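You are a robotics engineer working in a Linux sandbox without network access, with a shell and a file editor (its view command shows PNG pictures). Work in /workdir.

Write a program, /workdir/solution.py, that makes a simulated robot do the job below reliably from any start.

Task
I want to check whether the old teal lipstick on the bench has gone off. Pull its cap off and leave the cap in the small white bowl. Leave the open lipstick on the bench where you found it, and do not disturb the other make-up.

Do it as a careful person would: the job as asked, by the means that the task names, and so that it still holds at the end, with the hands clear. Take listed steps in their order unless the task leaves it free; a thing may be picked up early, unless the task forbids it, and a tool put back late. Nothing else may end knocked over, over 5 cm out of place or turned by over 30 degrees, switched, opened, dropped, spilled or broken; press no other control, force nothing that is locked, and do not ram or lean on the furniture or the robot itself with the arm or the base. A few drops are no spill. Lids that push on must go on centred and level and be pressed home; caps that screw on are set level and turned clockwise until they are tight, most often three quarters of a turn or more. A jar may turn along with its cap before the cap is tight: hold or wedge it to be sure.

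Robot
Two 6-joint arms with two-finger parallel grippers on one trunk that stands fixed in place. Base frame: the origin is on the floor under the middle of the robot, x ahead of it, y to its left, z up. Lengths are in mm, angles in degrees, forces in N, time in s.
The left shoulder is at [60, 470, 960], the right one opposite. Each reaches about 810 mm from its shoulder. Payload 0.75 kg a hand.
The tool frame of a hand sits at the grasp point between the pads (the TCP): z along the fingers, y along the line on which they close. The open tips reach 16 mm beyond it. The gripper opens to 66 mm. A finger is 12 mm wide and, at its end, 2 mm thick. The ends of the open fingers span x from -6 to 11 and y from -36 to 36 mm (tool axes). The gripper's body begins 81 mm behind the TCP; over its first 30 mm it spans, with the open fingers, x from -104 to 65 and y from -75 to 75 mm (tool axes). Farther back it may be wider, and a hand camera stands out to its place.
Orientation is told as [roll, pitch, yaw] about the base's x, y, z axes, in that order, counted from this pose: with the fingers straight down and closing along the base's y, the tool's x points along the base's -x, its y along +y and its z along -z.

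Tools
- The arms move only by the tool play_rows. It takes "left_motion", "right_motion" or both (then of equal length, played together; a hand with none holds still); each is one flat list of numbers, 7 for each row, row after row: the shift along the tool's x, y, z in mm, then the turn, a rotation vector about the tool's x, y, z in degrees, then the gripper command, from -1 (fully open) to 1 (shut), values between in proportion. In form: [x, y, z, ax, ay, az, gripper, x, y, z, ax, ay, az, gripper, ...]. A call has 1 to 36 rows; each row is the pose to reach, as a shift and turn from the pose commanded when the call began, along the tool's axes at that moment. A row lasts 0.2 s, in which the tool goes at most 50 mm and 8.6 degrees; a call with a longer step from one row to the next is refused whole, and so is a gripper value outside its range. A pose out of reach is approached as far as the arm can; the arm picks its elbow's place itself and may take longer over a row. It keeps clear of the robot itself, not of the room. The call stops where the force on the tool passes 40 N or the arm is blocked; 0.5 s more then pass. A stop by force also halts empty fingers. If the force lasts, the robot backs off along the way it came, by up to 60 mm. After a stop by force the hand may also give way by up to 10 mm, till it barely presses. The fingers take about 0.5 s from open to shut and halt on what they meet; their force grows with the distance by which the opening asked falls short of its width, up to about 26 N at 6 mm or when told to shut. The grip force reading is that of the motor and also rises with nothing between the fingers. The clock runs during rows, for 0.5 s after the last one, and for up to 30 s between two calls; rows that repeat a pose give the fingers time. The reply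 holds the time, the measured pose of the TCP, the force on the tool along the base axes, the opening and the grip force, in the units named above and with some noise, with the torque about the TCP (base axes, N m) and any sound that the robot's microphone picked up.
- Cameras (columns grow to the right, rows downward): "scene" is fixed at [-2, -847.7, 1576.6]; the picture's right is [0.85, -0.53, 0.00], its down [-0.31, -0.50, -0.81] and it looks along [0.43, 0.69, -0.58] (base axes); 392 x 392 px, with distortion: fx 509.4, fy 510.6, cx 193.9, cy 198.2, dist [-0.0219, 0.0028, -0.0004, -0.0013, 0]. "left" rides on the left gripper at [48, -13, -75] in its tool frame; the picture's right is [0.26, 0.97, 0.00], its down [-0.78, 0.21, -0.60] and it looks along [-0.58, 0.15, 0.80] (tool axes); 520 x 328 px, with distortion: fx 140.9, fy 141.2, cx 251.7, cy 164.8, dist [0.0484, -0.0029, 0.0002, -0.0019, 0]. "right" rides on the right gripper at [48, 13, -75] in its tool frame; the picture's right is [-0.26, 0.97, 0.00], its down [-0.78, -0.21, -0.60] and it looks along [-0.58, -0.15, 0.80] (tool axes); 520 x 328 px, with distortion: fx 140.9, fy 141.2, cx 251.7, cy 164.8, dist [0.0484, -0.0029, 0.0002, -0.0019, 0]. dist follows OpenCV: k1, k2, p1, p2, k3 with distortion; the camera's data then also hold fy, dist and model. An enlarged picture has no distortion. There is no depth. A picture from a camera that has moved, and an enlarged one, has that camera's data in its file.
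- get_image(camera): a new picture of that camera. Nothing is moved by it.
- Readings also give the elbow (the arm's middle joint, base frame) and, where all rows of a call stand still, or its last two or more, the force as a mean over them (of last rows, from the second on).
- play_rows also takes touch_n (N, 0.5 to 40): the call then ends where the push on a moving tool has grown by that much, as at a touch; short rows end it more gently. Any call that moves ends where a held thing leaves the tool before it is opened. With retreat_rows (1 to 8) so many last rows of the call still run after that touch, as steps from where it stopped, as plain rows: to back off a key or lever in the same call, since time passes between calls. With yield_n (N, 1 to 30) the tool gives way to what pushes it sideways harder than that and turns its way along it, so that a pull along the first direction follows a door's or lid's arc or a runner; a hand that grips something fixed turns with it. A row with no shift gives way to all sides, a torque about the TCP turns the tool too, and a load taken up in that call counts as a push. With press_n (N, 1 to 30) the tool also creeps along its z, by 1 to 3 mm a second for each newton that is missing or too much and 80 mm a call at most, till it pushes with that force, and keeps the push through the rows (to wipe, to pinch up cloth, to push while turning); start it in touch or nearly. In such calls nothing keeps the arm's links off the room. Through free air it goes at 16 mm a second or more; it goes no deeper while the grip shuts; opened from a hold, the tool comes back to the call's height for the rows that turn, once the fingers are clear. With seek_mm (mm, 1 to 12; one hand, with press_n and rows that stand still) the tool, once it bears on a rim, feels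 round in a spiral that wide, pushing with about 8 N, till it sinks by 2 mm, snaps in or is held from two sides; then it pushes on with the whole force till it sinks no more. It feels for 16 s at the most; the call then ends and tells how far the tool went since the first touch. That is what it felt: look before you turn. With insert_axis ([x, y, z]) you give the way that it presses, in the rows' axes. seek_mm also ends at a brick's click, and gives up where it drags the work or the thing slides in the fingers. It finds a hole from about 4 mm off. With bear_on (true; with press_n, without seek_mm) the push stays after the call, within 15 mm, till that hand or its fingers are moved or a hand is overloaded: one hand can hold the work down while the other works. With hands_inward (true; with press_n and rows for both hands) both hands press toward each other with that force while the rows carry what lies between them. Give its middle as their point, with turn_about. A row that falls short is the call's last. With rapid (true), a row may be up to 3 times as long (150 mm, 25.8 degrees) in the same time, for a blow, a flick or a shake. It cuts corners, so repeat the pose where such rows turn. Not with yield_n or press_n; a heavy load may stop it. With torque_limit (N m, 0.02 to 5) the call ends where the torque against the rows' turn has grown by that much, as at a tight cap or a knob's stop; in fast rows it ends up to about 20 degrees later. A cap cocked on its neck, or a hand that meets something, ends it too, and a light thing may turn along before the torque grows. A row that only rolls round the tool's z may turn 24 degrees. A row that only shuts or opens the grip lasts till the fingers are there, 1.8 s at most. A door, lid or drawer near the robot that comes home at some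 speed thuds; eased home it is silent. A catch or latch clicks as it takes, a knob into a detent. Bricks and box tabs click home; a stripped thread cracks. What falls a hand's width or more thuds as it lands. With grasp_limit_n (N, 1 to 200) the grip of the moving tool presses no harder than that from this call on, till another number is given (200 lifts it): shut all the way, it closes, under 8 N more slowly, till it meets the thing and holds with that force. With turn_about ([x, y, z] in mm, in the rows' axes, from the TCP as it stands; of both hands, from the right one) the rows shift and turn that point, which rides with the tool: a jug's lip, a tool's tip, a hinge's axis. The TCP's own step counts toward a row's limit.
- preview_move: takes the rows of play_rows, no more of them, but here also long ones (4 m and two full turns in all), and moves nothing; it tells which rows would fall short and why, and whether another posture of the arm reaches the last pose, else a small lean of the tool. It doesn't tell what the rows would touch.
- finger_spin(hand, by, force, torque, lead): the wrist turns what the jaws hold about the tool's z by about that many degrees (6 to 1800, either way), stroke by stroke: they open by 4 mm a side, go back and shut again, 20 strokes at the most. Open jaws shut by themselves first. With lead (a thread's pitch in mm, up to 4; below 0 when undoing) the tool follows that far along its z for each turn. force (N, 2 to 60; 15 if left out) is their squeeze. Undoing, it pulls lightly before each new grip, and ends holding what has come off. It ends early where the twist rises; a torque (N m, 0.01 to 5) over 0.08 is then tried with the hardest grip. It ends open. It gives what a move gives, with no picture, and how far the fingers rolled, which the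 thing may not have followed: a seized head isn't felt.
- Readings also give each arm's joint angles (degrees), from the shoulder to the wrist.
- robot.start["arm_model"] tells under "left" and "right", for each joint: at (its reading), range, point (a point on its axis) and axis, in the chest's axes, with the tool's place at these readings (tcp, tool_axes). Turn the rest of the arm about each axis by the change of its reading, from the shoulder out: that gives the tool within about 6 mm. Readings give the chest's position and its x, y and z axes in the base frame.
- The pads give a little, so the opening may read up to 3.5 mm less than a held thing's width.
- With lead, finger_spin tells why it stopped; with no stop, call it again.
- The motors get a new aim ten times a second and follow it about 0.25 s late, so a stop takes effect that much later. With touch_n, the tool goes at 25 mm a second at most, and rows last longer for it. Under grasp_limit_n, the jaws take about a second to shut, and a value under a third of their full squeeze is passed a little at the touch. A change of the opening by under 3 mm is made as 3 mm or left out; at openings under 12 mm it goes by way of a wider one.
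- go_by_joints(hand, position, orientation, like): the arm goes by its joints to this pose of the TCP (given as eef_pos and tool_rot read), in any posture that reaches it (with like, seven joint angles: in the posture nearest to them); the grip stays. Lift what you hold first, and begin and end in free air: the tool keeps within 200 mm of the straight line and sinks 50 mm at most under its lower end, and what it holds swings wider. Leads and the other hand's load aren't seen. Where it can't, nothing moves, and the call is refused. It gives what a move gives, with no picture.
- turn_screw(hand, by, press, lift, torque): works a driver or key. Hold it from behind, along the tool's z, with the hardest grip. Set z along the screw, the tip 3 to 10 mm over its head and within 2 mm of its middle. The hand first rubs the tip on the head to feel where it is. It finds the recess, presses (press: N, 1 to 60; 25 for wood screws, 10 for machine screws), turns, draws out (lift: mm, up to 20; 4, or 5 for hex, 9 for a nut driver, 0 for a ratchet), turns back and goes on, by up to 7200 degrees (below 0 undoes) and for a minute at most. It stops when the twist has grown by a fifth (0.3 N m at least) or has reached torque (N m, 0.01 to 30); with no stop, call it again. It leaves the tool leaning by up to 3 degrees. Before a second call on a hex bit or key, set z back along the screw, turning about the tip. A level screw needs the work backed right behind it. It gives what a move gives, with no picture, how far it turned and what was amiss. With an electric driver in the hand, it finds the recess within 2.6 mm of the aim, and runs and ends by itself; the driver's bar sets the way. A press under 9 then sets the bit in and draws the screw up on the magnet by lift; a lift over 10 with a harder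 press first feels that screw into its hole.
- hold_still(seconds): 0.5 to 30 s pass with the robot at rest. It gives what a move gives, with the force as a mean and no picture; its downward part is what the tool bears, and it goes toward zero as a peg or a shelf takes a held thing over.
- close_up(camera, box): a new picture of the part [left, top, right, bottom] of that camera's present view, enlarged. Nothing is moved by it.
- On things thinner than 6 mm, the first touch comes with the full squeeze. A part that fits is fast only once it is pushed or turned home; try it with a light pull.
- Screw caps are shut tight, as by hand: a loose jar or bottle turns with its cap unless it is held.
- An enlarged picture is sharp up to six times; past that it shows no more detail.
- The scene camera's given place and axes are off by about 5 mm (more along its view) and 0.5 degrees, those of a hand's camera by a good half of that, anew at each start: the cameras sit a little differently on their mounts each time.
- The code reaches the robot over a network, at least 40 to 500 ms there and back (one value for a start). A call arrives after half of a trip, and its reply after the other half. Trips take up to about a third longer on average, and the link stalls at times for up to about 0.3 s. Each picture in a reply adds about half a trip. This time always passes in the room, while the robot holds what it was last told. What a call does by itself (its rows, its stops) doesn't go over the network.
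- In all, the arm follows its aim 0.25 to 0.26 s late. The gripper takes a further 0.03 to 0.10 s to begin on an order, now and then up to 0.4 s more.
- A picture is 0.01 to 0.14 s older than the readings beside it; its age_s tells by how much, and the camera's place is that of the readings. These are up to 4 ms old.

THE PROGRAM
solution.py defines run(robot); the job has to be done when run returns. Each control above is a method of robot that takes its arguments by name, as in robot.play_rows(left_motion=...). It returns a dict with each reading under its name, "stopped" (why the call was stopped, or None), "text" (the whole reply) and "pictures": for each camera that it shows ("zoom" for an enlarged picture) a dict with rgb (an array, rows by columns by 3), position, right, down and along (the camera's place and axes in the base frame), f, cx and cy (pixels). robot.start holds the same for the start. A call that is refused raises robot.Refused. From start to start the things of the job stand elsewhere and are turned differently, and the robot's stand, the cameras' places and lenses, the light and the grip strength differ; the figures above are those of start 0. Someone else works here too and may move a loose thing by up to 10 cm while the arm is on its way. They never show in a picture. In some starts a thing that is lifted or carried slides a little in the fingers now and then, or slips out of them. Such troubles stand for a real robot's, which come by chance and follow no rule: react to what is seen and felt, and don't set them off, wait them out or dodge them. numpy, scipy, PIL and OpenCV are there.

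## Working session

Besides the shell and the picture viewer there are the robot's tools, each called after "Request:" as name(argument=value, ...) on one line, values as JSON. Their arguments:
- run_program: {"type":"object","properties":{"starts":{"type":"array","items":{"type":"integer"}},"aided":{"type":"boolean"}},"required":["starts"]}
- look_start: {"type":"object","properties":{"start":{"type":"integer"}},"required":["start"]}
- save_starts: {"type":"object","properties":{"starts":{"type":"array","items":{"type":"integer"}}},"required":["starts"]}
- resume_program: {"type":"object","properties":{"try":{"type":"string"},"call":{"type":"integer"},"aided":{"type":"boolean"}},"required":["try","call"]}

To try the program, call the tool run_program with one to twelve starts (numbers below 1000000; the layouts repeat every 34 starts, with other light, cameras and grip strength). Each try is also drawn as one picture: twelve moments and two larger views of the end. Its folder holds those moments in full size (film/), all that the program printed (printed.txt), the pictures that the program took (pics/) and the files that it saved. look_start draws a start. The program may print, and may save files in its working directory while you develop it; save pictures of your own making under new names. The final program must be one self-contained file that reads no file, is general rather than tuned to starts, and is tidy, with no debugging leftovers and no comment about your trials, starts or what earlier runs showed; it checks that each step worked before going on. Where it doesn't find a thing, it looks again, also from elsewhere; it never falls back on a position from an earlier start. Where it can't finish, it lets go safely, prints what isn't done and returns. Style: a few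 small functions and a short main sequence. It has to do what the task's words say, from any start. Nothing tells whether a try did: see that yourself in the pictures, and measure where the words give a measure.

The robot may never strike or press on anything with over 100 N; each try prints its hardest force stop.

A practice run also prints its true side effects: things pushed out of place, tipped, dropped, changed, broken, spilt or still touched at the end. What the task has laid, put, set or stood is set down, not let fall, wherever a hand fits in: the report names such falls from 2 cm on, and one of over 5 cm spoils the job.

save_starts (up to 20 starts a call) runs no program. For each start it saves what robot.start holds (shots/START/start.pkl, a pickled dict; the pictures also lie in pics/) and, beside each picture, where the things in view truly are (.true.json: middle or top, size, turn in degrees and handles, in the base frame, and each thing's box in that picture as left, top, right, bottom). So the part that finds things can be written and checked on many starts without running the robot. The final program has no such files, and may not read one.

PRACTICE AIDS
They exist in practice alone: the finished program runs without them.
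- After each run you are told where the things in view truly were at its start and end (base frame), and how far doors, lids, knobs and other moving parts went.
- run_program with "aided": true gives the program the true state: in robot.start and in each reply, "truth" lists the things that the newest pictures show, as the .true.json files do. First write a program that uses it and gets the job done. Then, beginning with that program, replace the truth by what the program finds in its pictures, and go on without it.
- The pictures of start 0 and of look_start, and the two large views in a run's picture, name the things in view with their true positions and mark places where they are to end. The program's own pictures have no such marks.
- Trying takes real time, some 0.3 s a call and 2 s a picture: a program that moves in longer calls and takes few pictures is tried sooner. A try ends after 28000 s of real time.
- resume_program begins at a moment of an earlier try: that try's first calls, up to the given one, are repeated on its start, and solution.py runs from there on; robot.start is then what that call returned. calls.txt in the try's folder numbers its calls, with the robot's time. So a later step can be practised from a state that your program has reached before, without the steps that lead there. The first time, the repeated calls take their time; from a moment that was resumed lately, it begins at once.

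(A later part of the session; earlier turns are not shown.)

Request:
run_program(starts=[0,1,5,7,11,12], aided=true)

```text
start 0: the program ran to its end; ended at 69 s after 57 calls; force stops 0; side effects: none; picture: runs/014_start0/film.png
truly, at the start (base frame, mm): lipstick middle [530.0, -7.0, 749.0], turned -45.0 degrees; small bowl middle [563.0, -222.0, 756.0], turned -100.0 degrees; lipstick cap middle [530.0, -7.0, 787.0], turned -45.0 degrees; lipstick middle [523.0, 129.0, 744.0], turned -111.0 degrees; lipstick middle [523.0, 184.0, 745.0], turned -7.0 degrees; lipstick cap middle [527.0, 221.0, 745.0], turned -7.0 degrees; lipstick cap middle [558.0, 115.0, 744.0], turned -111.0 degrees; lipstick middle [624.0, 69.0, 745.0], turned -64.0 degrees; left bench drawer middle [334.0, 217.0, 631.0], slid to 0.0 (shut 0.0, open 320.0); lipstick middle [568.0, 289.0, 745.0], turned -78.0 degrees; lip cream tube cap middle [525.0, 370.0, 745.0], turned -123.0 degrees; lip cream tube middle [481.0, 399.0, 745.0], turned -123.0 degrees; lipstick cap middle [658.0, 86.0, 745.0], turned -64.0 degrees; lipstick cap middle [605.0, 296.0, 745.0], turned -78.0 degrees
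truly, at the end (base frame, mm): lipstick middle [529.0, -9.0, 749.0], turned -46.0 degrees; small bowl middle [563.0, -222.0, 756.0], turned -100.0 degrees; party pink lipstick sleeve middle [529.0, -9.0, 784.0], turned to -0.0 degrees (shut 0.0, open 300.0); lipstick cap middle [561.0, -228.0, 765.0], turned -46.0 degrees; lipstick cap middle [558.0, 115.0, 744.0], turned -111.0 degrees; lipstick middle [523.0, 129.0, 744.0], turned -111.0 degrees; lipstick middle [624.0, 69.0, 745.0], turned -64.0 degrees; lipstick middle [523.0, 184.0, 745.0], turned -7.0 degrees; lipstick cap middle [658.0, 86.0, 745.0], turned -64.0 degrees; lipstick cap middle [527.0, 221.0, 745.0], turned -7.0 degrees; lipstick cap middle [751.0, 85.0, 745.0], turned -173.0 degrees; lipstick middle [747.0, 122.0, 745.0], turned -173.0 degrees; lipstick middle [568.0, 289.0, 745.0], turned -78.0 degrees; lipstick cap middle [605.0, 296.0, 745.0], turned -78.0 degrees; lip gloss middle [757.0, -45.0, 743.0], turned -72.0 degrees; lip liner middle [700.0, 254.0, 740.0], turned -131.0 degrees
truly, parts that move: left bench drawer slides from 0 (shut) to 320 (open) mm: 0 at the start, 0 to 0 on the way, 0 at the end; party pink lipstick sleeve turns from 0 (shut) to 300 (open) degrees: -0 at the start, -0 to -0 on the way, -0 at the end; right bench drawer slides from 0 (shut) to 320 (open) mm: 0 at the start, 0 to 0 on the way, 0 at the end
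), (array([ 552., -224.,  735.]), np.float32(0.9976848))]
[43] t=52.5 move<over_bowl R p=[541.3, -304.6, 861.8] r=[-4.2, -53.0, 88.5] F=[-12.1, 1.2, 3.3] w=21.2 g=25.9  
    err [-3.4  2.3  3.6] [0.9 0.  0.1] tilt [ 3.1  2.4 -0. ]
[44] t=53.8 grip<let_go L p=[520.8, -7.1, 753.5] r=[1.8, -44.2, -86.5] F=[2.1, -0.6, 2.0] w=49.6 g=0.0  
[45] t=55.4 move<let_go L p=[520.3, -6.8, 775.0] r=[0.8, -43.8, -85.7] F=[19.5, -16.0, -12.1] w=49.6 g=0.0  
    err [-0.5  0.3 -8.5]  tilt [-3.4  1.4 -0. ]
[46] t=57.5 move<let_go L p=[516.1, 52.3, 866.6] r=[0.7, -43.9, -85.5] F=[18.9, -13.2, -7.0] w=49.6 g=0.1  
    err [-0.2 -0.8  1.6]  tilt [-3.4  1.4 -0. ]
[47] look get_image left lipstick[529, -9, 749] t0 z[735, 763] bowl[563, -222, 756] t0 z[735, 776] cap[547, -302, 843] t0 z[820, 866]
[48] look<see_bowl get_image right lipstick[529, -9, 749] t0 z[735, 763] bowl[563, -222, 756] t0 z[735, 776] cap[547, -302, 843] t0 z[820, 866]
    bowl [ 552.  -216.   726.1] 0.5754278
    fit15 [ 553.2 -221.7  732.5] d=[ 1.2 -5.7  6.4] match 0.86
[49] t=59.6 move<over_bowl R p=[550.8, -246.1, 835.6] r=[-4.7, -51.9, 88.9] F=[-16.5, -3.4, 4.9] w=21.2 g=26.6  
    err [-0.4 -1.3 -1. ] [-0.2 -0.3  0.1] tilt [ 3.1  2.4 -0. ]
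[50] look<see_bowl get_image right lipstick[529, -9, 749] t0 z[735, 763] bowl[563, -222, 756] t0 z[735, 776] cap[556, -244, 817] t1 z[793, 840]
    bowl [ 553.2 -233.7  738.5] 0.6381848
    fit16 [ 556.4 -221.7  732.3] d=[ 3.2 12.  -6.2] match 0.93
[51] t=61.4 move<over_bowl R p=[556.7, -229.7, 833.1] r=[-4.6, -52.0, 88.6] F=[-17.3, -3.5, 4.4] w=21.2 g=26.2  
    err [ 1.   0.2 -0.3] [-0.1 -0.2 -0.1] tilt [ 3.1  2.4 -0. ]
[52] t=63.4 move<over_bowl R p=[556.2, -229.3, 784.6] r=[-4.0, -52.3, 87.9] F=[-15.8, -2.8, 8.2] w=21.2 g=25.9  
    err [0.5 0.6 2.2] [ 0.2  0.2 -0.3] tilt [ 3.1  2.4 -0. ]
[53] look get_image right lipstick[529, -9, 749] t0 z[735, 763] bowl[563, -222, 756] t0 z[735, 776] cap[561, -227, 765] t1 z[742, 789]
[54] t=64.9 grip<let_go R p=[556.3, -229.6, 783.6] r=[-3.6, -52.1, 87.4] F=[-17.1, -3.0, 6.1] w=32.1 g=0.1  
[55] t=66.5 move<let_go R p=[556.7, -230.0, 809.0] r=[-3.2, -51.8, 87.2] F=[15.8, 3.7, -9.5] w=32.1 g=0.1  
    err [ 0.4 -0.4 -4.6]  tilt [ 3.1  2.4 -0. ]
[56] t=68.4 move<let_go R p=[550.7, -289.9, 867.9] r=[-3.4, -52.2, 87.5] F=[18.2, 2.0, -8.3] w=32.1 g=0.1  
    err [-0.9 -0.1  2.9]  tilt [ 3.1  2.4 -0. ]
[57] look get_image right lipstick[529, -9, 749] t0 z[735, 763] bowl[563, -222, 756] t0 z[735, 776] cap[561, -228, 765] t0 z[742, 788]

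start 1: the program ran to its end; ended at 58 s after 52 calls; force stops 0; side effects: none; picture: runs/014_start1/film.png
truly, at the start (base frame, mm): lipstick middle [570.0, 20.0, 749.0], turned -90.0 degrees; small bowl middle [431.0, -73.0, 756.0], turned -78.0 degrees; lipstick cap middle [570.0, 20.0, 787.0], turned -90.0 degrees; lipstick middle [661.0, 121.0, 744.0], turned -156.0 degrees; lipstick cap middle [676.0, 87.0, 744.0], turned -156.0 degrees; lipstick middle [700.0, 161.0, 745.0], turned -52.0 degrees; lipstick middle [690.0, 7.0, 745.0], turned -109.0 degrees
truly, at the end (base frame, mm): lipstick middle [569.0, 21.0, 749.0], turned -88.0 degrees; small bowl middle [431.0, -73.0, 756.0], turned -78.0 degrees; party pink lipstick sleeve middle [569.0, 21.0, 784.0], turned to 0.0 degrees (shut 0.0, open 300.0); lipstick cap middle [430.0, -78.0, 765.0], turned -80.0 degrees; lipstick middle [661.0, 121.0, 744.0], turned -156.0 degrees; lipstick cap middle [676.0, 87.0, 744.0], turned -156.0 degrees; lipstick middle [690.0, 7.0, 745.0], turned -109.0 degrees; lipstick middle [700.0, 161.0, 745.0], turned -52.0 degrees; lipstick cap middle [726.0, -5.0, 745.0], turned -109.0 degrees; lipstick cap middle [729.0, 184.0, 745.0], turned -52.0 degrees; lip gloss middle [703.0, -168.0, 743.0], turned -117.0 degrees; lipstick middle [806.0, 202.0, 745.0], turned -123.0 degrees; liquid lipstick middle [673.0, -279.0, 743.0], turned -66.0 degrees; lipstick cap middle [791.0, -72.0, 745.0], turned 142.0 degrees; lipstick middle [814.0, -42.0, 745.0], turned 142.0 degrees; lipstick cap middle [837.0, 182.0, 745.0], turned -123.0 degrees
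truly, parts that move: left bench drawer slides from 0 (shut) to 320 (open) mm: 0 at the start, 0 to 0 on the way, 0 at the end; party pink lipstick sleeve turns from 0 (shut) to 300 (open) degrees: 0 at the start, 0 to 0 on the way, 0 at the end
.]), np.float32(0.19536424)), (array([448., -72., 735.]), np.float32(0.99120843))]
[38] t=43.9 move<over_bowl R p=[441.2, -153.9, 874.1] r=[10.8, -56.5, 76.1] F=[13.8, 7.3, -8.1] w=21.3 g=33.2  
    err [0.5 1.  6. ] [ 0.3 -0.7  0. ] tilt [-2.2 -6.5 -0. ]
[39] t=45.1 grip<let_go L p=[574.7, 33.8, 763.9] r=[-2.9, -48.5, -78.1] F=[3.5, -1.4, 1.4] w=49.8 g=0.1  
[40] t=46.7 move<let_go L p=[573.1, 34.2, 785.4] r=[-4.0, -47.8, -77.8] F=[19.9, -11.9, -11.3] w=49.8 g=0.0  
    err [-1.6  0.4 -8.5]  tilt [ 1.2 -1.2  0. ]
[41] t=48.6 move<let_go L p=[562.3, 95.3, 867.8] r=[-4.2, -48.2, -77.2] F=[21.0, -10.2, -7.7] w=49.8 g=0.1  
    err [-2.4  1.7  2.8]  tilt [ 1.2 -1.2  0. ]
[42] look get_image left lipstick[569, 21, 749] t0 z[735, 763] bowl[431, -73, 756] t0 z[735, 776] cap[429, -145, 843] t2 z[819, 866]
[43] look<see_bowl get_image right lipstick[569, 21, 749] t0 z[735, 763] bowl[431, -73, 756] t0 z[735, 776] cap[429, -145, 843] t2 z[819, 866]
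    bowl [448. -92. 748.] 0.75182295
    fit12 [449.8 -84.3 746.4] d=[ 1.8  7.7 -1.6] match 0.75
[44] t=50.5 move<over_bowl R p=[446.3, -107.6, 849.7] r=[11.9, -55.9, 75.3] F=[-13.0, -7.7, 4.8] w=21.0 g=33.3  
    err [-1.5 -0.2 -0.8] [-0.1  0.   0.1] tilt [-2.2 -6.5 -0. ]
[45] look<see_bowl get_image right lipstick[569, 21, 749] t0 z[735, 763] bowl[431, -73, 756] t0 z[735, 776] cap[434, -98, 818] t3 z[794, 842]
    bowl [449.8 -76.3 740.4] 0.7916403
    fit13 [444.6 -81.6 744.7] d=[-5.2 -5.4  4.4] match 0.71
[46] t=52.0 move<over_bowl R p=[444.8, -90.7, 844.9] r=[11.8, -55.9, 75.4] F=[-12.6, -8.4, 4.8] w=21.0 g=32.9  
    err [ 1.  -0.9 -1. ] [-0.1 -0.   0.1] tilt [-2.2 -6.5 -0. ]
[47] t=54.0 move<over_bowl R p=[444.2, -87.6, 796.4] r=[12.2, -56.0, 74.9] F=[-12.5, -8.6, 7.6] w=21.0 g=32.9  
    err [0.4 2.2 1.5] [ 0.   0.2 -0.1] tilt [-2.2 -6.5 -0. ]
[48] look get_image right lipstick[569, 21, 749] t0 z[735, 763] bowl[431, -73, 756] t0 z[735, 776] cap[431, -78, 766] t3 z[742, 789]
[49] t=55.2 grip<let_go R p=[444.3, -87.7, 795.0] r=[12.3, -56.0, 74.7] F=[-12.2, -4.5, 5.4] w=32.2 g=0.2  
[50] t=56.8 move<let_go R p=[443.5, -88.3, 822.8] r=[12.0, -56.1, 75.0] F=[10.3, 8.3, -10.5] w=32.2 g=0.1  
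    err [-0.8 -0.6 -2.2]  tilt [-2.2 -6.5 -0. ]
[51] t=58.4 move<let_go R p=[439.7, -147.1, 866.8] r=[11.8, -56.5, 75.3] F=[14.1, 7.2, -8.2] w=32.2 g=0.1  
    err [1.5 1.  1.8]  tilt [-2.2 -6.5 -0. ]
[52] look get_image right lipstick[569, 21, 749] t0 z[735, 763] bowl[431, -73, 756] t0 z[735, 776] cap[430, -78, 765] t0 z[742, 788]

start 5: the program ran to its end; ended at 59 s after 49 calls; force stops 0; side effects: none; picture: runs/014_start5/film.png
truly, at the start (base frame, mm): lipstick middle [495.0, 28.0, 749.0], turned -45.0 degrees; small bowl middle [525.0, -124.0, 756.0], turned 85.0 degrees; lipstick cap middle [495.0, 28.0, 787.0], turned -45.0 degrees; lipstick middle [487.0, 164.0, 744.0], turned -111.0 degrees; lipstick middle [487.0, 219.0, 745.0], turned -7.0 degrees; lipstick cap middle [523.0, 150.0, 744.0], turned -111.0 degrees; lipstick cap middle [492.0, 257.0, 745.0], turned -7.0 degrees; lipstick middle [589.0, 104.0, 745.0], turned -64.0 degrees; lipstick middle [532.0, 324.0, 745.0], turned -78.0 degrees; lipstick cap middle [622.0, 121.0, 745.0], turned -64.0 degrees; left bench drawer middle [299.0, 253.0, 631.0], slid to 0.0 (shut 0.0, open 320.0); lipstick cap middle [569.0, 332.0, 745.0], turned -78.0 degrees; lip cream tube middle [445.0, 435.0, 745.0], turned -123.0 degrees
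truly, at the end (base frame, mm): lipstick middle [494.0, 28.0, 749.0], turned -45.0 degrees; small bowl middle [525.0, -124.0, 756.0], turned 85.0 degrees; party pink lipstick tip middle [494.0, 28.0, 791.0], slid to -0.0 (shut 0.0, open 15.0); party pink lipstick sleeve middle [494.0, 28.0, 784.0], turned to -0.0 degrees (shut 0.0, open 300.0); lipstick cap middle [525.0, -128.0, 765.0], turned -44.0 degrees; lipstick cap middle [523.0, 150.0, 744.0], turned -111.0 degrees; lipstick middle [487.0, 164.0, 744.0], turned -111.0 degrees; lipstick middle [589.0, 104.0, 745.0], turned -64.0 degrees; lipstick middle [487.0, 219.0, 745.0], turned -7.0 degrees; lipstick cap middle [622.0, 121.0, 745.0], turned -64.0 degrees; lipstick cap middle [716.0, 120.0, 745.0], turned -173.0 degrees; lipstick middle [532.0, 324.0, 745.0], turned -78.0 degrees; lipstick middle [711.0, 157.0, 745.0], turned -173.0 degrees; lipstick cap middle [569.0, 332.0, 745.0], turned -78.0 degrees; lip gloss middle [722.0, -10.0, 743.0], turned -72.0 degrees; lip liner middle [665.0, 289.0, 740.0], turned -131.0 degrees
truly, parts that move: left bench drawer slides from 0 (shut) to 320 (open) mm: 0 at the start, 0 to 0 on the way, 0 at the end; party pink lipstick sleeve turns from 0 (shut) to 300 (open) degrees: -0 at the start, -0 to -0 on the way, -0 at the end; right bench drawer slides from 0 (shut) to 320 (open) mm: 0 at the start, 0 to 0 on the way, 0 at the end; party pink lipstick tip slides from 0 (shut) to 15 (open) mm: -0 at the start, -0 to -0 on the way, -0 at the end
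(0.9927738)), (array([ 528., -140.,  735.]), np.float32(0.77272725))]
[35] t=44.0 move<over_bowl R p=[524.6, -221.0, 860.4] r=[-2.5, -52.5, 87.0] F=[15.8, 4.1, -8.1] w=21.2 g=33.3  
    err [-0.1  1.9  3.7] [ 0.7  0.2 -0. ] tilt [3.3 1.5 0. ]
[36] t=45.2 grip<let_go L p=[491.9, 35.5, 755.4] r=[1.1, -45.1, -85.9] F=[3.8, -2.4, 0.8] w=49.8 g=0.1  
[37] t=46.9 move<let_go L p=[491.0, 36.2, 781.0] r=[1.1, -45.0, -86.0] F=[15.1, -11.6, -10.5] w=49.8 g=0.1  
    err [-0.9  0.7 -4.4]  tilt [-2.8  0.2 -0. ]
[38] t=49.0 move<let_go L p=[484.5, 96.3, 867.7] r=[1.2, -45.4, -86.2] F=[14.6, -8.5, -6.8] w=49.8 g=0.1  
    err [-1.2  0.3  2.7]  tilt [-2.8  0.2 -0. ]
[39] look get_image left lipstick[494, 28, 749] t0 z[735, 763] bowl[525, -124, 756] t0 z[735, 776] cap[529, -214, 843] t1 z[819, 866]
[40] look<see_bowl get_image right lipstick[494, 28, 749] t0 z[735, 763] bowl[525, -124, 756] t0 z[735, 776] cap[529, -214, 843] t1 z[819, 866]
    bowl [ 520.  -136.   736.5] 0.70443404
    fit11 [ 519.4 -129.7  732.1] d=[-0.6  6.3 -4.4] match 0.86
[41] t=51.0 move<over_bowl R p=[518.7, -154.5, 839.0] r=[-3.9, -51.6, 88.2] F=[-15.6, -4.8, 4.1] w=21.2 g=33.1  
    err [ 1.3 -1.6  2.7] [-0.2 -0.7  0.1] tilt [3.3 1.5 0. ]
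[42] look<see_bowl get_image right lipstick[494, 28, 749] t0 z[735, 763] bowl[525, -124, 756] t0 z[735, 776] cap[524, -147, 820] t1 z[797, 844]
    bowl [ 523.4 -117.7  726.1] 0.7771323
    fit12 [ 519.5 -127.8  730.8] d=[ -3.9 -10.1   4.7] match 0.90
[43] t=52.6 move<over_bowl R p=[517.4, -135.3, 831.3] r=[-2.8, -51.9, 87.3] F=[-13.3, -7.4, 5.6] w=21.2 g=32.9  
    err [-1.4  0.7 -0.7] [ 0.1 -0.   0.1] tilt [3.3 1.5 0. ]
[44] t=54.7 move<over_bowl R p=[520.2, -136.0, 783.3] r=[-2.2, -51.8, 86.5] F=[-14.5, -6.1, 9.2] w=21.2 g=33.1  
    err [1.4 0.  2.3] [ 0.   0.4 -0.3] tilt [3.3 1.5 0. ]
[45] look get_image right lipstick[494, 28, 749] t0 z[735, 763] bowl[525, -124, 756] t0 z[735, 776] cap[525, -128, 765] t1 z[742, 788]
[46] t=55.8 grip<let_go R p=[520.9, -136.3, 782.6] r=[-2.6, -51.6, 86.9] F=[-8.0, -3.0, 6.4] w=32.2 g=0.1  
[47] t=57.4 move<let_go R p=[519.0, -137.3, 804.9] r=[-2.0, -51.1, 86.6] F=[12.4, 6.1, -10.7] w=32.2 g=0.0  
    err [-1.9 -1.  -7.7]  tilt [3.3 1.5 0. ]
[48] t=59.3 move<let_go R p=[514.0, -195.7, 866.6] r=[-2.5, -51.5, 87.1] F=[14.3, 6.3, -7.1] w=32.2 g=0.1  
    err [-0.2  1.4  1.6]  tilt [3.3 1.5 0. ]
[49] look get_image right lipstick[494, 28, 749] t0 z[735, 763] bowl[525, -124, 756] t0 z[735, 776] cap[525, -128, 765] t0 z[742, 788]

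start 7: the program ran to its end; ended at 65 s after 51 calls; force stops 0; side effects: none; picture: runs/014_start7/film.png
truly, at the start (base frame, mm): lipstick middle [566.0, 28.0, 749.0], turned -45.0 degrees; small bowl middle [637.0, -66.0, 756.0], turned 127.0 degrees; lipstick middle [558.0, 219.0, 745.0], turned -7.0 degrees; lipstick middle [558.0, 164.0, 744.0], turned -111.0 degrees; lipstick cap middle [562.0, 257.0, 745.0], turned -7.0 degrees; lipstick cap middle [566.0, 28.0, 787.0], turned -45.0 degrees; lipstick cap middle [593.0, 150.0, 744.0], turned -111.0 degrees; left bench drawer middle [369.0, 253.0, 631.0], slid to 0.0 (shut 0.0, open 320.0); lipstick middle [603.0, 324.0, 745.0], turned -78.0 degrees; lip cream tube middle [516.0, 435.0, 745.0], turned -123.0 degrees; lip cream tube cap middle [561.0, 406.0, 745.0], turned -123.0 degrees; lipstick cap middle [640.0, 332.0, 745.0], turned -78.0 degrees; lipstick middle [659.0, 104.0, 745.0], turned -64.0 degrees; lipstick cap middle [693.0, 121.0, 745.0], turned -64.0 degrees; lip colour pan middle [463.0, 534.0, 741.0], turned -51.0 degrees; lip liner middle [736.0, 289.0, 740.0], turned -131.0 degrees
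truly, at the end (base frame, mm): lipstick middle [566.0, 27.0, 749.0], turned -45.0 degrees; small bowl middle [637.0, -66.0, 756.0], turned 127.0 degrees; party pink lipstick tip middle [566.0, 27.0, 791.0], slid to 0.0 (shut 0.0, open 15.0); party pink lipstick sleeve middle [566.0, 27.0, 784.0], turned to 0.0 degrees (shut 0.0, open 300.0); lipstick cap middle [630.0, -69.0, 765.0], turned -49.0 degrees; lipstick cap middle [593.0, 150.0, 744.0], turned -111.0 degrees; lipstick middle [558.0, 164.0, 744.0], turned -111.0 degrees; lipstick middle [659.0, 104.0, 745.0], turned -64.0 degrees; lipstick middle [558.0, 219.0, 745.0], turned -7.0 degrees; lipstick cap middle [693.0, 121.0, 745.0], turned -64.0 degrees; lipstick cap middle [562.0, 257.0, 745.0], turned -7.0 degrees; lip gloss middle [793.0, -10.0, 743.0], turned -72.0 degrees; lipstick cap middle [787.0, 120.0, 745.0], turned -173.0 degrees; lipstick middle [782.0, 157.0, 745.0], turned -173.0 degrees; lipstick middle [603.0, 324.0, 745.0], turned -78.0 degrees; liquid lipstick middle [850.0, -110.0, 743.0], turned -21.0 degrees
truly, parts that move: left bench drawer slides from 0 (shut) to 320 (open) mm: 0 at the start, 0 to 0 on the way, 0 at the end; party pink lipstick sleeve turns from 0 (shut) to 300 (open) degrees: 0 at the start, 0 to 0 on the way, 0 at the end; party pink lipstick tip slides from 0 (shut) to 15 (open) mm: 0 at the start, 0 to 0 on the way, 0 at the end
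 735.]), np.float32(1.0)), (array([632., -60., 735.]), np.float32(0.9319631))]
[37] t=47.5 move<over_bowl R p=[610.5, -136.6, 866.1] r=[1.8, -53.4, 73.5] F=[-13.6, -3.3, 2.2] w=20.8 g=20.6  
    err [0.  3.8 2.4] [ 0.4 -0.2 -0. ] tilt [ 1.6 -1.6 -0. ]
[38] t=48.8 grip<let_go L p=[567.7, 35.8, 762.2] r=[-1.5, -46.6, -83.9] F=[-0.8, 0.6, 2.3] w=50.0 g=0.0  
[39] t=50.5 move<let_go L p=[567.5, 36.8, 785.8] r=[-1.5, -46.4, -83.9] F=[23.2, -14.9, -10.2] w=50.0 g=0.1  
    err [-0.2  1.  -6.4]  tilt [-0.8 -1.3  0. ]
[40] t=52.5 move<let_go L p=[562.2, 95.7, 867.3] r=[-1.8, -46.5, -83.6] F=[21.9, -11.4, -5.4] w=50.0 g=0.1  
    err [ 0.2 -0.9  2.3]  tilt [-0.8 -1.3  0. ]
[41] look get_image left lipstick[566, 27, 749] t0 z[735, 763] bowl[637, -66, 756] t0 z[735, 776] cap[612, -132, 845] t1 z[821, 868]
[42] look<see_bowl get_image right lipstick[566, 27, 749] t0 z[735, 763] bowl[637, -66, 756] t0 z[735, 776] cap[612, -132, 845] t1 z[821, 868]
    bowl [640.  -64.  731.6] 0.55184156
    fit13 [636.1 -65.7 738.4] d=[-3.9 -1.7  6.9] match 0.72
[43] t=54.7 move<over_bowl R p=[629.8, -90.6, 845.1] r=[1.1, -52.9, 69.3] F=[-21.7, -9.6, 5.4] w=20.8 g=20.7  
    err [ 1.6 -3.   2.5] [-0.1 -0.3  0.2] tilt [ 1.6 -1.6 -0. ]
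[44] look<see_bowl get_image right lipstick[566, 27, 749] t0 z[735, 763] bowl[637, -66, 756] t0 z[735, 776] cap[631, -85, 824] t2 z[800, 847]
    bowl [644.1 -57.7 732.4] 0.6235545
    fit14 [636.7 -67.2 737.5] d=[-7.4 -9.4  5. ] match 0.67
[45] t=56.5 move<over_bowl R p=[635.3, -75.1, 838.6] r=[1.4, -53.1, 68.9] F=[-24.6, -11.3, 4.6] w=20.8 g=20.5  
    err [ 1.4 -0.2  0. ] [ 0.1 -0.2  0. ] tilt [ 1.6 -1.6 -0. ]
[46] t=58.6 move<over_bowl R p=[631.7, -74.2, 788.8] r=[2.2, -52.8, 67.9] F=[-20.1, -10.1, 7.0] w=20.8 g=20.9  
    err [-2.2  0.7  1.2] [ 0.1  0.4 -0.3] tilt [ 1.6 -1.6 -0. ]
[47] look get_image right lipstick[566, 27, 749] t0 z[735, 763] bowl[637, -66, 756] t0 z[735, 776] cap[633, -69, 767] t2 z[744, 791]
[48] t=61.4 grip<let_go R p=[631.2, -73.9, 788.6] r=[2.1, -53.0, 68.0] F=[13.7, 5.5, -1.4] w=31.8 g=0.1  
[49] t=63.1 move<let_go R p=[629.6, -74.9, 809.5] r=[2.2, -52.2, 68.5] F=[25.5, 11.3, -10.0] w=31.8 g=0.0  
    err [-1.6 -1.  -9.1]  tilt [ 1.6 -1.6 -0. ]
[50] t=65.1 move<let_go R p=[607.6, -131.1, 867.9] r=[2.7, -52.6, 67.6] F=[21.9, 9.4, -7.9] w=31.8 g=0.0  
    err [-2.   0.4  2.9]  tilt [ 1.6 -1.6 -0. ]
[51] look get_image right lipstick[566, 27, 749] t0 z[735, 763] bowl[637, -66, 756] t0 z[735, 776] cap[630, -69, 765] t0 z[742, 788]

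start 11: the program ran to its end; ended at 60 s after 52 calls; force stops 0; side effects: none; picture: runs/014_start11/film.png
truly, at the start (base frame, mm): lipstick middle [495.0, -42.0, 749.0], turned -45.0 degrees; small bowl middle [677.0, -263.0, 756.0], turned -115.0 degrees; lipstick cap middle [495.0, -42.0, 787.0], turned -45.0 degrees; lipstick middle [487.0, 93.0, 744.0], turned -111.0 degrees; lipstick middle [487.0, 149.0, 745.0], turned -7.0 degrees; lipstick cap middle [492.0, 186.0, 745.0], turned -7.0 degrees; lipstick cap middle [523.0, 80.0, 744.0], turned -111.0 degrees; left bench drawer middle [299.0, 182.0, 631.0], slid to 0.0 (shut 0.0, open 320.0); lipstick middle [589.0, 34.0, 745.0], turned -64.0 degrees; lipstick middle [532.0, 253.0, 745.0], turned -78.0 degrees
truly, at the end (base frame, mm): lipstick middle [494.0, -44.0, 749.0], turned -45.0 degrees; small bowl middle [677.0, -263.0, 756.0], turned -115.0 degrees; party pink lipstick sleeve middle [494.0, -44.0, 784.0], turned to -0.0 degrees (shut 0.0, open 300.0); lipstick cap middle [678.0, -266.0, 765.0], turned -56.0 degrees; lipstick cap middle [523.0, 80.0, 744.0], turned -111.0 degrees; lipstick middle [487.0, 93.0, 744.0], turned -111.0 degrees; lipstick middle [589.0, 34.0, 745.0], turned -64.0 degrees; lipstick middle [487.0, 149.0, 745.0], turned -7.0 degrees; lipstick cap middle [622.0, 50.0, 745.0], turned -64.0 degrees; lipstick cap middle [492.0, 186.0, 745.0], turned -7.0 degrees; liquid lipstick middle [779.0, -181.0, 743.0], turned -21.0 degrees; right bench drawer middle [748.0, -267.0, 631.0], slid to 0.0 (shut 0.0, open 320.0); lipstick cap middle [716.0, 49.0, 745.0], turned -173.0 degrees; sponge middle [884.0, -247.0, 751.0]; lipstick middle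 [532.0, 253.0, 745.0], turned -78.0 degrees; lipstick middle [711.0, 87.0, 745.0], turned -173.0 degrees
truly, parts that move: left bench drawer slides from 0 (shut) to 320 (open) mm: 0 at the start, 0 to 0 on the way, 0 at the end; party pink lipstick sleeve turns from 0 (shut) to 300 (open) degrees: 0 at the start, 0 to 0 on the way, -0 at the end; right bench drawer slides from 0 (shut) to 320 (open) mm: 0 at the start, 0 to 0 on the way, 0 at the end
867]
scene bowl [(array([ 676., -264.,  735.]), np.float32(1.0)), (array([ 672., -268.,  735.]), np.float32(1.0))]
[38] t=45.2 move<over_bowl R p=[647.2, -345.6, 859.9] r=[4.5, -53.2, 71.5] F=[-23.9, 2.5, 2.5] w=21.2 g=30.9  
    err [-3.3  2.8 -2.5] [1.  0.2 0.2] tilt [ 1.9 -2.8 -0. ]
[39] t=46.4 grip<let_go L p=[489.8, -40.1, 755.2] r=[-1.5, -44.5, -84.3] F=[-1.5, 1.1, 2.1] w=49.7 g=0.2  
[40] t=48.0 move<let_go L p=[488.6, -37.2, 779.0] r=[-2.2, -44.4, -84.0] F=[13.3, -12.2, -9.8] w=49.7 g=0.0  
    err [-1.2  2.9 -6.2]  tilt [-3.4 -1.1 -0. ]
[41] t=50.0 move<let_go L p=[484.6, 22.5, 865.3] r=[-2.4, -44.6, -83.4] F=[18.0, -14.5, -6.4] w=49.7 g=0.1  
    err [-0.2 -0.2  0.3]  tilt [-3.4 -1.1 -0. ]
[42] look get_image left lipstick[494, -44, 749] t0 z[735, 763] bowl[677, -263, 756] t0 z[735, 776] cap[647, -341, 836] t1 z[813, 860]
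[43] look<see_bowl get_image right lipstick[494, -44, 749] t0 z[735, 763] bowl[677, -263, 756] t0 z[735, 776] cap[647, -341, 836] t1 z[813, 860]
    bowl [ 732.  -264.   730.2] 0.29720625
[44] t=51.8 move<over_bowl R p=[667.2, -292.2, 840.4] r=[3.6, -52.2, 72.2] F=[-26.2, -2.8, 4.5] w=21.2 g=31.0  
    err [ 1.2 -1.8  0. ] [-0.1 -0.   0.1] tilt [ 1.9 -2.8 -0. ]
[45] look<see_bowl get_image right lipstick[494, -44, 749] t0 z[735, 763] bowl[677, -263, 756] t0 z[735, 776] cap[667, -287, 816] t1 z[793, 840]
    bowl [ 684.  -264.   730.2] 0.50460917
    fit15 [ 679.6 -264.5  735.2] d=[-4.4 -0.5  4.9] match 0.57
[46] t=53.3 move<over_bowl R p=[675.8, -272.7, 836.5] r=[3.5, -52.2, 72.2] F=[-26.4, -3.7, 4.4] w=21.2 g=31.1  
    err [-1.7 -0.3  0.2] [-0.1 -0.1  0. ] tilt [ 1.9 -2.8 -0. ]
[47] t=55.3 move<over_bowl R p=[679.6, -271.4, 789.1] r=[4.0, -52.7, 71.3] F=[-24.7, -2.0, 9.5] w=21.2 g=31.1  
    err [2.1 1.  3.8] [ 0.4  0.1 -0.5] tilt [ 1.9 -2.8 -0. ]
[48] look get_image right lipstick[494, -44, 749] t0 z[735, 763] bowl[677, -263, 756] t0 z[735, 776] cap[678, -266, 765] t1 z[742, 789]
[49] t=56.6 grip<let_go R p=[680.2, -272.0, 787.1] r=[4.0, -52.6, 71.1] F=[-9.9, -1.3, 4.6] w=32.4 g=0.0  
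[50] t=58.3 move<let_go R p=[678.0, -272.4, 807.1] r=[4.6, -52.2, 70.8] F=[22.2, 2.9, -9.6] w=32.4 g=0.1  
    err [ -2.2  -0.4 -10. ]  tilt [ 1.9 -2.8 -0. ]
[51] t=60.1 move<let_go R p=[661.9, -329.4, 867.5] r=[4.6, -52.5, 70.7] F=[27.5, 0.8, -6.3] w=32.4 g=0.0  
    err [-0.5  0.9  2.5]  tilt [ 1.9 -2.8 -0. ]
[52] look get_image right lipstick[494, -44, 749] t0 z[735, 763] bowl[677, -263, 756] t0 z[735, 776] cap[678, -266, 765] t0 z[742, 788]

start 12: the program ran to its end; ended at 67 s after 55 calls; force stops 0; side effects: none; picture: runs/014_start12/film.png
truly, at the start (base frame, mm): lipstick middle [530.0, -7.0, 749.0], turned -45.0 degrees; small bowl middle [612.0, -70.0, 756.0], turned 76.0 degrees; lipstick middle [522.0, 184.0, 745.0], turned -7.0 degrees; lipstick middle [523.0, 129.0, 744.0], turned -111.0 degrees; lipstick cap middle [527.0, 222.0, 745.0], turned -7.0 degrees; lipstick cap middle [530.0, -7.0, 787.0], turned -45.0 degrees; lipstick cap middle [558.0, 115.0, 744.0], turned -111.0 degrees; lipstick middle [568.0, 289.0, 745.0], turned -78.0 degrees; left bench drawer middle [334.0, 217.0, 631.0], slid to 0.0 (shut 0.0, open 320.0); lip cream tube middle [481.0, 400.0, 745.0], turned -123.0 degrees; lip cream tube cap middle [525.0, 371.0, 745.0], turned -123.0 degrees; lipstick cap middle [604.0, 297.0, 745.0], turned -78.0 degrees; lipstick middle [624.0, 69.0, 745.0], turned -64.0 degrees
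truly, at the end (base frame, mm): lipstick middle [530.0, -7.0, 749.0], turned -45.0 degrees; small bowl middle [612.0, -70.0, 756.0], turned 76.0 degrees; party pink lipstick sleeve middle [530.0, -7.0, 784.0], turned to -0.0 degrees (shut 0.0, open 300.0); lipstick cap middle [609.0, -74.0, 765.0], turned -44.0 degrees; lipstick middle [523.0, 129.0, 744.0], turned -111.0 degrees; lipstick cap middle [558.0, 115.0, 744.0], turned -111.0 degrees; lipstick middle [624.0, 69.0, 745.0], turned -64.0 degrees; lipstick middle [522.0, 184.0, 745.0], turned -7.0 degrees; lipstick cap middle [658.0, 86.0, 745.0], turned -64.0 degrees; lipstick cap middle [527.0, 222.0, 745.0], turned -7.0 degrees; lip gloss middle [757.0, -45.0, 743.0], turned -72.0 degrees; liquid lipstick middle [814.0, -145.0, 743.0], turned -21.0 degrees; lip gloss cap middle [779.0, -38.0, 743.0], turned -72.0 degrees; lipstick middle [568.0, 289.0, 745.0], turned -78.0 degrees; liquid lipstick cap middle [823.0, -124.0, 743.0], turned -21.0 degrees; lipstick cap middle [751.0, 85.0, 745.0], turned -173.0 degrees
truly, parts that move: left bench drawer slides from 0 (shut) to 320 (open) mm: 0 at the start, 0 to 0 on the way, 0 at the end; party pink lipstick sleeve turns from 0 (shut) to 300 (open) degrees: -0 at the start, -0 to -0 on the way, -0 at the end
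loat32(0.9962938)), (array([616., -76., 735.]), np.float32(0.96542394))]
[41] t=50.8 move<over_bowl R p=[601.1, -156.4, 864.8] r=[-6.8, -53.3, 85.8] F=[-21.0, -4.8, 3.3] w=21.2 g=32.7  
    err [-0.4  1.6  5.4] [ 0.8 -0.   0.3] tilt [ 2.9  3.7 -0. ]
[42] t=52.0 grip<let_go L p=[524.3, -0.6, 753.7] r=[-1.5, -44.5, -84.1] F=[6.9, -4.3, 0.7] w=49.6 g=0.0  
[43] t=53.7 move<let_go L p=[521.8, 1.3, 775.5] r=[-2.3, -43.9, -83.6] F=[20.6, -15.7, -11.1] w=49.6 g=0.1  
    err [-2.5  1.9 -8.2]  tilt [-2.6 -1.2 -0. ]
[44] t=55.7 move<let_go L p=[516.4, 60.9, 866.6] r=[-2.6, -44.2, -83.4] F=[17.6, -12.0, -6.9] w=49.6 g=0.1  
    err [-1.1 -0.2  1.6]  tilt [-2.6 -1.2 -0. ]
[45] look get_image left lipstick[530, -7, 749] t0 z[735, 763] bowl[612, -70, 756] t0 z[735, 776] cap[606, -152, 844] t0 z[821, 867]
[46] look<see_bowl get_image right lipstick[530, -7, 749] t0 z[735, 763] bowl[612, -70, 756] t0 z[735, 776] cap[606, -152, 844] t0 z[821, 867]
    bowl [604.  -80.  739.3] 0.7691383
    fit13 [601.6 -76.3 737.8] d=[-2.4  3.7 -1.5] match 0.86
[47] t=57.9 move<over_bowl R p=[600.5, -101.3, 841.0] r=[-6.6, -52.2, 89.9] F=[-22.8, -9.2, 4.5] w=21.2 g=32.4  
    err [ 0.9 -1.9 -0.9] [-0.1 -0.1 -0.4] tilt [ 2.9  3.7 -0. ]
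[48] look<see_bowl get_image right lipstick[530, -7, 749] t0 z[735, 763] bowl[612, -70, 756] t0 z[735, 776] cap[604, -97, 820] t1 z[797, 843]
    bowl [609.6 -68.3 731.8] 0.7640096
    fit14 [606.8 -71.4 733.5] d=[-2.9 -3.1  1.7] match 0.85
[49] t=59.6 move<over_bowl R p=[606.6, -79.2, 834.1] r=[-6.6, -51.8, 90.4] F=[-25.3, -11.3, 4.7] w=21.2 g=31.9  
    err [ 0.6  0.4 -0.5] [-0.4 -0.1  0.1] tilt [ 2.9  3.7 -0. ]
[50] t=61.7 move<over_bowl R p=[605.7, -77.9, 786.0] r=[-6.2, -52.5, 90.2] F=[-22.8, -9.1, 8.0] w=21.2 g=31.6  
    err [-0.3  1.7  2.4] [0.3 0.1 0.2] tilt [ 2.9  3.7 -0. ]
[51] look get_image right lipstick[530, -7, 749] t0 z[735, 763] bowl[612, -70, 756] t0 z[735, 776] cap[609, -74, 765] t1 z[742, 788]
[52] t=63.1 grip<let_go R p=[606.0, -78.0, 785.4] r=[-6.2, -52.5, 90.1] F=[-18.8, -8.3, 6.4] w=32.0 g=0.0  
[53] t=64.8 move<let_go R p=[604.6, -79.1, 804.1] r=[-5.6, -52.1, 89.7] F=[26.3, 13.5, -10.9] w=32.0 g=0.2  
    err [ -1.4  -1.1 -11.3]  tilt [ 2.9  3.7 -0. ]
[54] t=66.6 move<let_go R p=[600.0, -138.9, 866.9] r=[-4.8, -52.7, 88.7] F=[24.7, 9.2, -8.0] w=32.0 g=0.0  
    err [0.  0.  1.9]  tilt [ 2.9  3.7 -0. ]
[55] look get_image right lipstick[530, -7, 749] t0 z[735, 763] bowl[612, -70, 756] t0 z[735, 776] cap[609, -74, 765] t0 z[742, 788]
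```

```bash
cd /workdir && cat src/10_vision.py src/20_find.py
```

```text
"""Pull the cap off the standing teal lipstick and leave it in the white bowl.

The right hand takes the cap, the left one holds the base down on the bench.
Each hand finds its way with its own camera, since the arms' readings are only
roughly true.
"""
import cv2
import numpy as np
from scipy.ndimage import gaussian_filter1d, map_coordinates
from scipy.optimize import least_squares
from scipy.spatial.transform import Rotation

UP = np.array([0.0, 0.0, 1.0])
BENCH = 735.0                               # rough height, refined by the hand cameras
RADIUS, LENGTH, CAP = 11.0, 75.0, 46.0      # the lipstick, and its cap's length
BAND = (25.0, 27.6)                         # heights of the orange band's edges
BOWL_RADIUS, BOWL_HEIGHT, BOWL_FLOOR = 49.5, 41.0, 6.0
# Outline of a fingertip as its hand's camera sees it: x, y beyond the half opening, z.
FINGER = np.array([[13.7, 13.0, -9.0], [8.5, 2.0, 16.0], [8.5, 1.0, 16.0],
                   [-2.5, 1.0, 16.0], [-11.8, 3.5, -9.0]])


def unit(v):
    return v / np.linalg.norm(v)


def turn(rotvec):
    return Rotation.from_rotvec(rotvec, degrees=True).as_matrix()


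def turn_between(old, new):
    return Rotation.from_matrix(new @ old.T).as_rotvec(degrees=True)


def project(pic, points):
    """Pixel places of points given in the base frame; NaN behind the camera."""
    d = points - pic["position"]
    depth = d @ pic["along"]
    depth = np.where(depth > 10, depth, np.nan)
    x, y = d @ pic["right"] / depth, d @ pic["down"] / depth
    k1, k2, p1, p2, _ = pic.get("dist", np.zeros(5))
    r2 = np.minimum(x * x + y * y, 6)
    gain = 1 + k1 * r2 + k2 * r2 ** 2
    u = x * gain + 2 * p1 * x * y + p2 * (r2 + 2 * x * x)
    v = y * gain + 2 * p2 * x * y + p1 * (r2 + 2 * y * y)
    return np.stack([pic["cx"] + pic["f"] * u, pic["cy"] + pic.get("fy", pic["f"]) * v], -1)


def sample(image, uv, outside=np.nan):
    uv = np.nan_to_num(uv, nan=-9)
    return map_coordinates(image, [uv[..., 1], uv[..., 0]], order=1, cval=outside)


def ramp(value, low, high):
    return np.clip((value - low) / (high - low), 0, 1)


def pixels_per_mm(pic, point):
    return pic["f"] / max((point - pic["position"]) @ pic["along"], 30)


def box_round(pic, points):
    """The part of the picture that holds these points."""
    size = np.array(pic["rgb"].shape[1::-1])
    pixels = np.clip(np.nan_to_num(project(pic, points)), 0, size)
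    low, high = pixels.min(0), pixels.max(0)
    half = size * np.clip(np.max((high - low) / size) / 2, 0.09, 0.45)
    middle = np.clip((low + high) / 2, half + 1, size - half - 1)
    return np.r_[middle - half, middle + half].round().tolist()


def tube_outline(eye, foot, axis, length, seam=False):
    """The outline of a lipstick-sized tube from eye; its last 14 points are the top or seam."""
    height = (eye - foot) @ axis
    toward = eye - foot - height * axis
    limb = np.arccos(RADIUS / max(np.linalg.norm(toward), RADIUS + 1))
    toward = unit(toward)
    near = np.linspace(-1, 1, 14) * 0.8 * limb
    far = np.pi - np.linspace(-1, 1, 14) * 0.85 * (np.pi - limb)
    side = np.linspace(2, length - 2, 16)
    angle = np.r_[np.full(16, -limb), near if height > 0 else -far, np.full(16, limb),
                  far[::-1] if height > length and not seam else near[::-1]]
    level = np.r_[side[::-1], np.zeros(14), side, np.full(14, length)]
    spokes = np.outer(np.cos(angle), toward) + np.outer(np.sin(angle), np.cross(axis, toward))
    return foot + RADIUS * spokes + np.outer(level, axis)


def lipstick_outlines(eye, foot, axis, height):
    """The outlines of the teal parts below and above the orange band, up to that height."""
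    upper = tube_outline(eye, foot + BAND[1] * axis, axis, height - BAND[1])
    return [tube_outline(eye, foot, axis, BAND[0], seam=True),
            upper if height == LENGTH else upper[:-14]]


def find_edges(image, curve, reach):
    """Along each outward normal of a convex curve, find the best dark-to-light step."""
    normal = np.gradient(curve, axis=0)[:, ::-1] * [1, -1]
    normal /= np.linalg.norm(normal, axis=1, keepdims=True) + 1e-9
    normal *= np.sign(np.sum(normal * (curve - np.nanmean(curve, 0)), 1, keepdims=True))
    steps = np.arange(-reach - 2, reach + 2, 0.25)
    profile = sample(image, curve[:, None] + steps[:, None] * normal[:, None])
    slope = np.nan_to_num(gaussian_filter1d(profile, 4, order=1) * 4)
    best = np.argmax(slope * np.exp(-0.5 * (steps / (1.5 * reach)) ** 2), 1)
    return np.c_[curve + steps[best, None] * normal, normal, slope[np.arange(len(best)), best]]


def fit_outline(pic, image, curves, guess, spread, reach):
    """Fit curves(x) to the image's edges. Gives x and the share of the outline that matches."""
    def misfit(x):
        places = project(pic, np.vstack(curves(x)))
        return np.nan_to_num(np.sum((places - edges[:, :2]) * edges[:, 2:4], 1), nan=99)

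    x = guess = np.array(guess, float)
    for span in np.geomspace(max(reach, 3), 2.5, 6):
        edges = np.vstack([find_edges(image, project(pic, c), span) for c in curves(x)])
        weight = ramp(edges[:, 4], 1, 8)
        x = least_squares(lambda y: np.r_[weight * np.arctan(3 * misfit(y) / span) * span / 3,
                                          (y - guess) / spread], x, max_nfev=15).x
    return x, np.mean((np.abs(misfit(x)) < 1.5) & (edges[:, 4] > 2))


def without_print(pic, near):
    """The red channel with thin light lines taken out, so that dark things have clean edges."""
    size = 2 * int(0.65 * pixels_per_mm(pic, near) + 1) + 1
    disc = cv2.getStructuringElement(cv2.MORPH_ELLIPSE, (size, size))
    return cv2.morphologyEx(pic["rgb"][..., 0], cv2.MORPH_OPEN, disc).astype(float)


def finger_outlines(position, axes, opening):
    """The outlines of both fingertips of a hand, in the base frame."""
    along = np.r_[np.linspace(0, 0.95, 12), np.linspace(2.1, 2.9, 8), np.linspace(3.05, 4, 12)]
    edge = np.stack([np.interp(along, range(len(FINGER)), c) for c in FINGER.T], 1)
    edge[:, 1] += opening / 2
    return [position + (edge * [1, side, 1]) @ axes.T for side in (-1, 1)]


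def colour_maps(pic):
    """How teal, how dark and how white each pixel is, each from 0 to 1."""
    rgb = cv2.GaussianBlur(pic["rgb"].astype(np.float32), (0, 0), 0.8)
    r, g, b = np.log(rgb + 8).transpose(2, 0, 1)
    light = r > np.median(r)
    dark = ramp(np.median(r[light]) - r, 0.45, 0.8)
    teal = ramp(np.minimum(2 * g - r - b, 2 * (g - r)), 0.05, 0.2) * ramp(g - b, 0.5, 0.35) * dark
    warm = light & (r - b >= np.median((r - b)[light]))
    white = (ramp(np.median((r - b)[warm]) - (r - b), 0.03, 0.1)
             * ramp(b - np.median(b[warm]), -0.15, 0.1))
    return teal, dark, white


def grid(centre, half, step, levels=(0,)):
    across = np.arange(-half, half + 1, step)
    return centre + np.stack(np.meshgrid(across, across, levels), -1).reshape(-1, 3)


def contrast(pic, image, inside, outside):
    """For each candidate, the image's mean at its inner points less that at its outer ones."""
    return (sample(image, project(pic, inside), 0).mean(1)
            - sample(image, project(pic, outside), 0.5).mean(1))


def spot_tube(pic, middles, axis, length):
    """Of these places, the one that looks most like a teal tube, and its score up to 1."""
    teal, dark, _ = colour_maps(pic)
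    middles = middles[sample(cv2.blur(teal, (3, 3)), project(pic, middles), 0) > 0.2]
    if not len(middles):
        return None, 0.0
    view = middles - pic["position"]
    view /= np.linalg.norm(view, axis=1, keepdims=True)
    side = np.cross(view, axis)
    side /= np.linalg.norm(side, axis=1, keepdims=True) + 1e-9
    tip = length / 2 * axis + (RADIUS * np.abs(view @ axis) + 6)[:, None] * np.cross(side, view)
    spine = [middles + t * length * axis for t in np.linspace(-0.42, 0.42, 6)]
    inside = np.stack([p + s * side for p in spine for s in (-6, 0, 6)], 1)
    outside = np.stack([p + s * side for p in spine for s in (-17, 17)]
                       + [middles + tip, middles - tip] * 2, 1)
    score = contrast(pic, (teal + dark) / 2, inside, outside)
    return middles[np.argmax(score)], score.max()


def ring(radius, count=16):
    angle = np.linspace(0, 2 * np.pi, count, endpoint=False)
    return radius * np.c_[np.cos(angle), np.sin(angle), np.zeros(count)]


def spot_bowl(pic, feet):
    """Of these places, the one that looks most like the white bowl, and its score up to 1."""
    white = colour_maps(pic)[2]
    rims = feet + BOWL_HEIGHT * UP
    rims = rims[sample(cv2.blur(white, (5, 5)), project(pic, rims), 0) > 0.3]
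    if not len(rims):
        return None, 0.0
    inside = np.vstack([ring(20, 6), ring(BOWL_RADIUS - 7)])
    score = contrast(pic, white, rims[:, None] + inside, rims[:, None] + ring(BOWL_RADIUS + 9))
    return rims[np.argmax(score)] - BOWL_HEIGHT * UP, score.max()


def fit_bowl(pic, foot):
    """The bowl's foot by its rim, where white gives way to the warm colours round it."""
    rgb = np.log(cv2.GaussianBlur(pic["rgb"].astype(np.float32), (0, 0), 1) + 30)
    rim = ring(BOWL_RADIUS, 72) + BOWL_HEIGHT * UP
    return fit_outline(pic, 200 * (rgb[..., 0] - rgb[..., 2]), lambda x: [x + rim], foot,
                       [10, 10, 5], 10 * pixels_per_mm(pic, foot))
```

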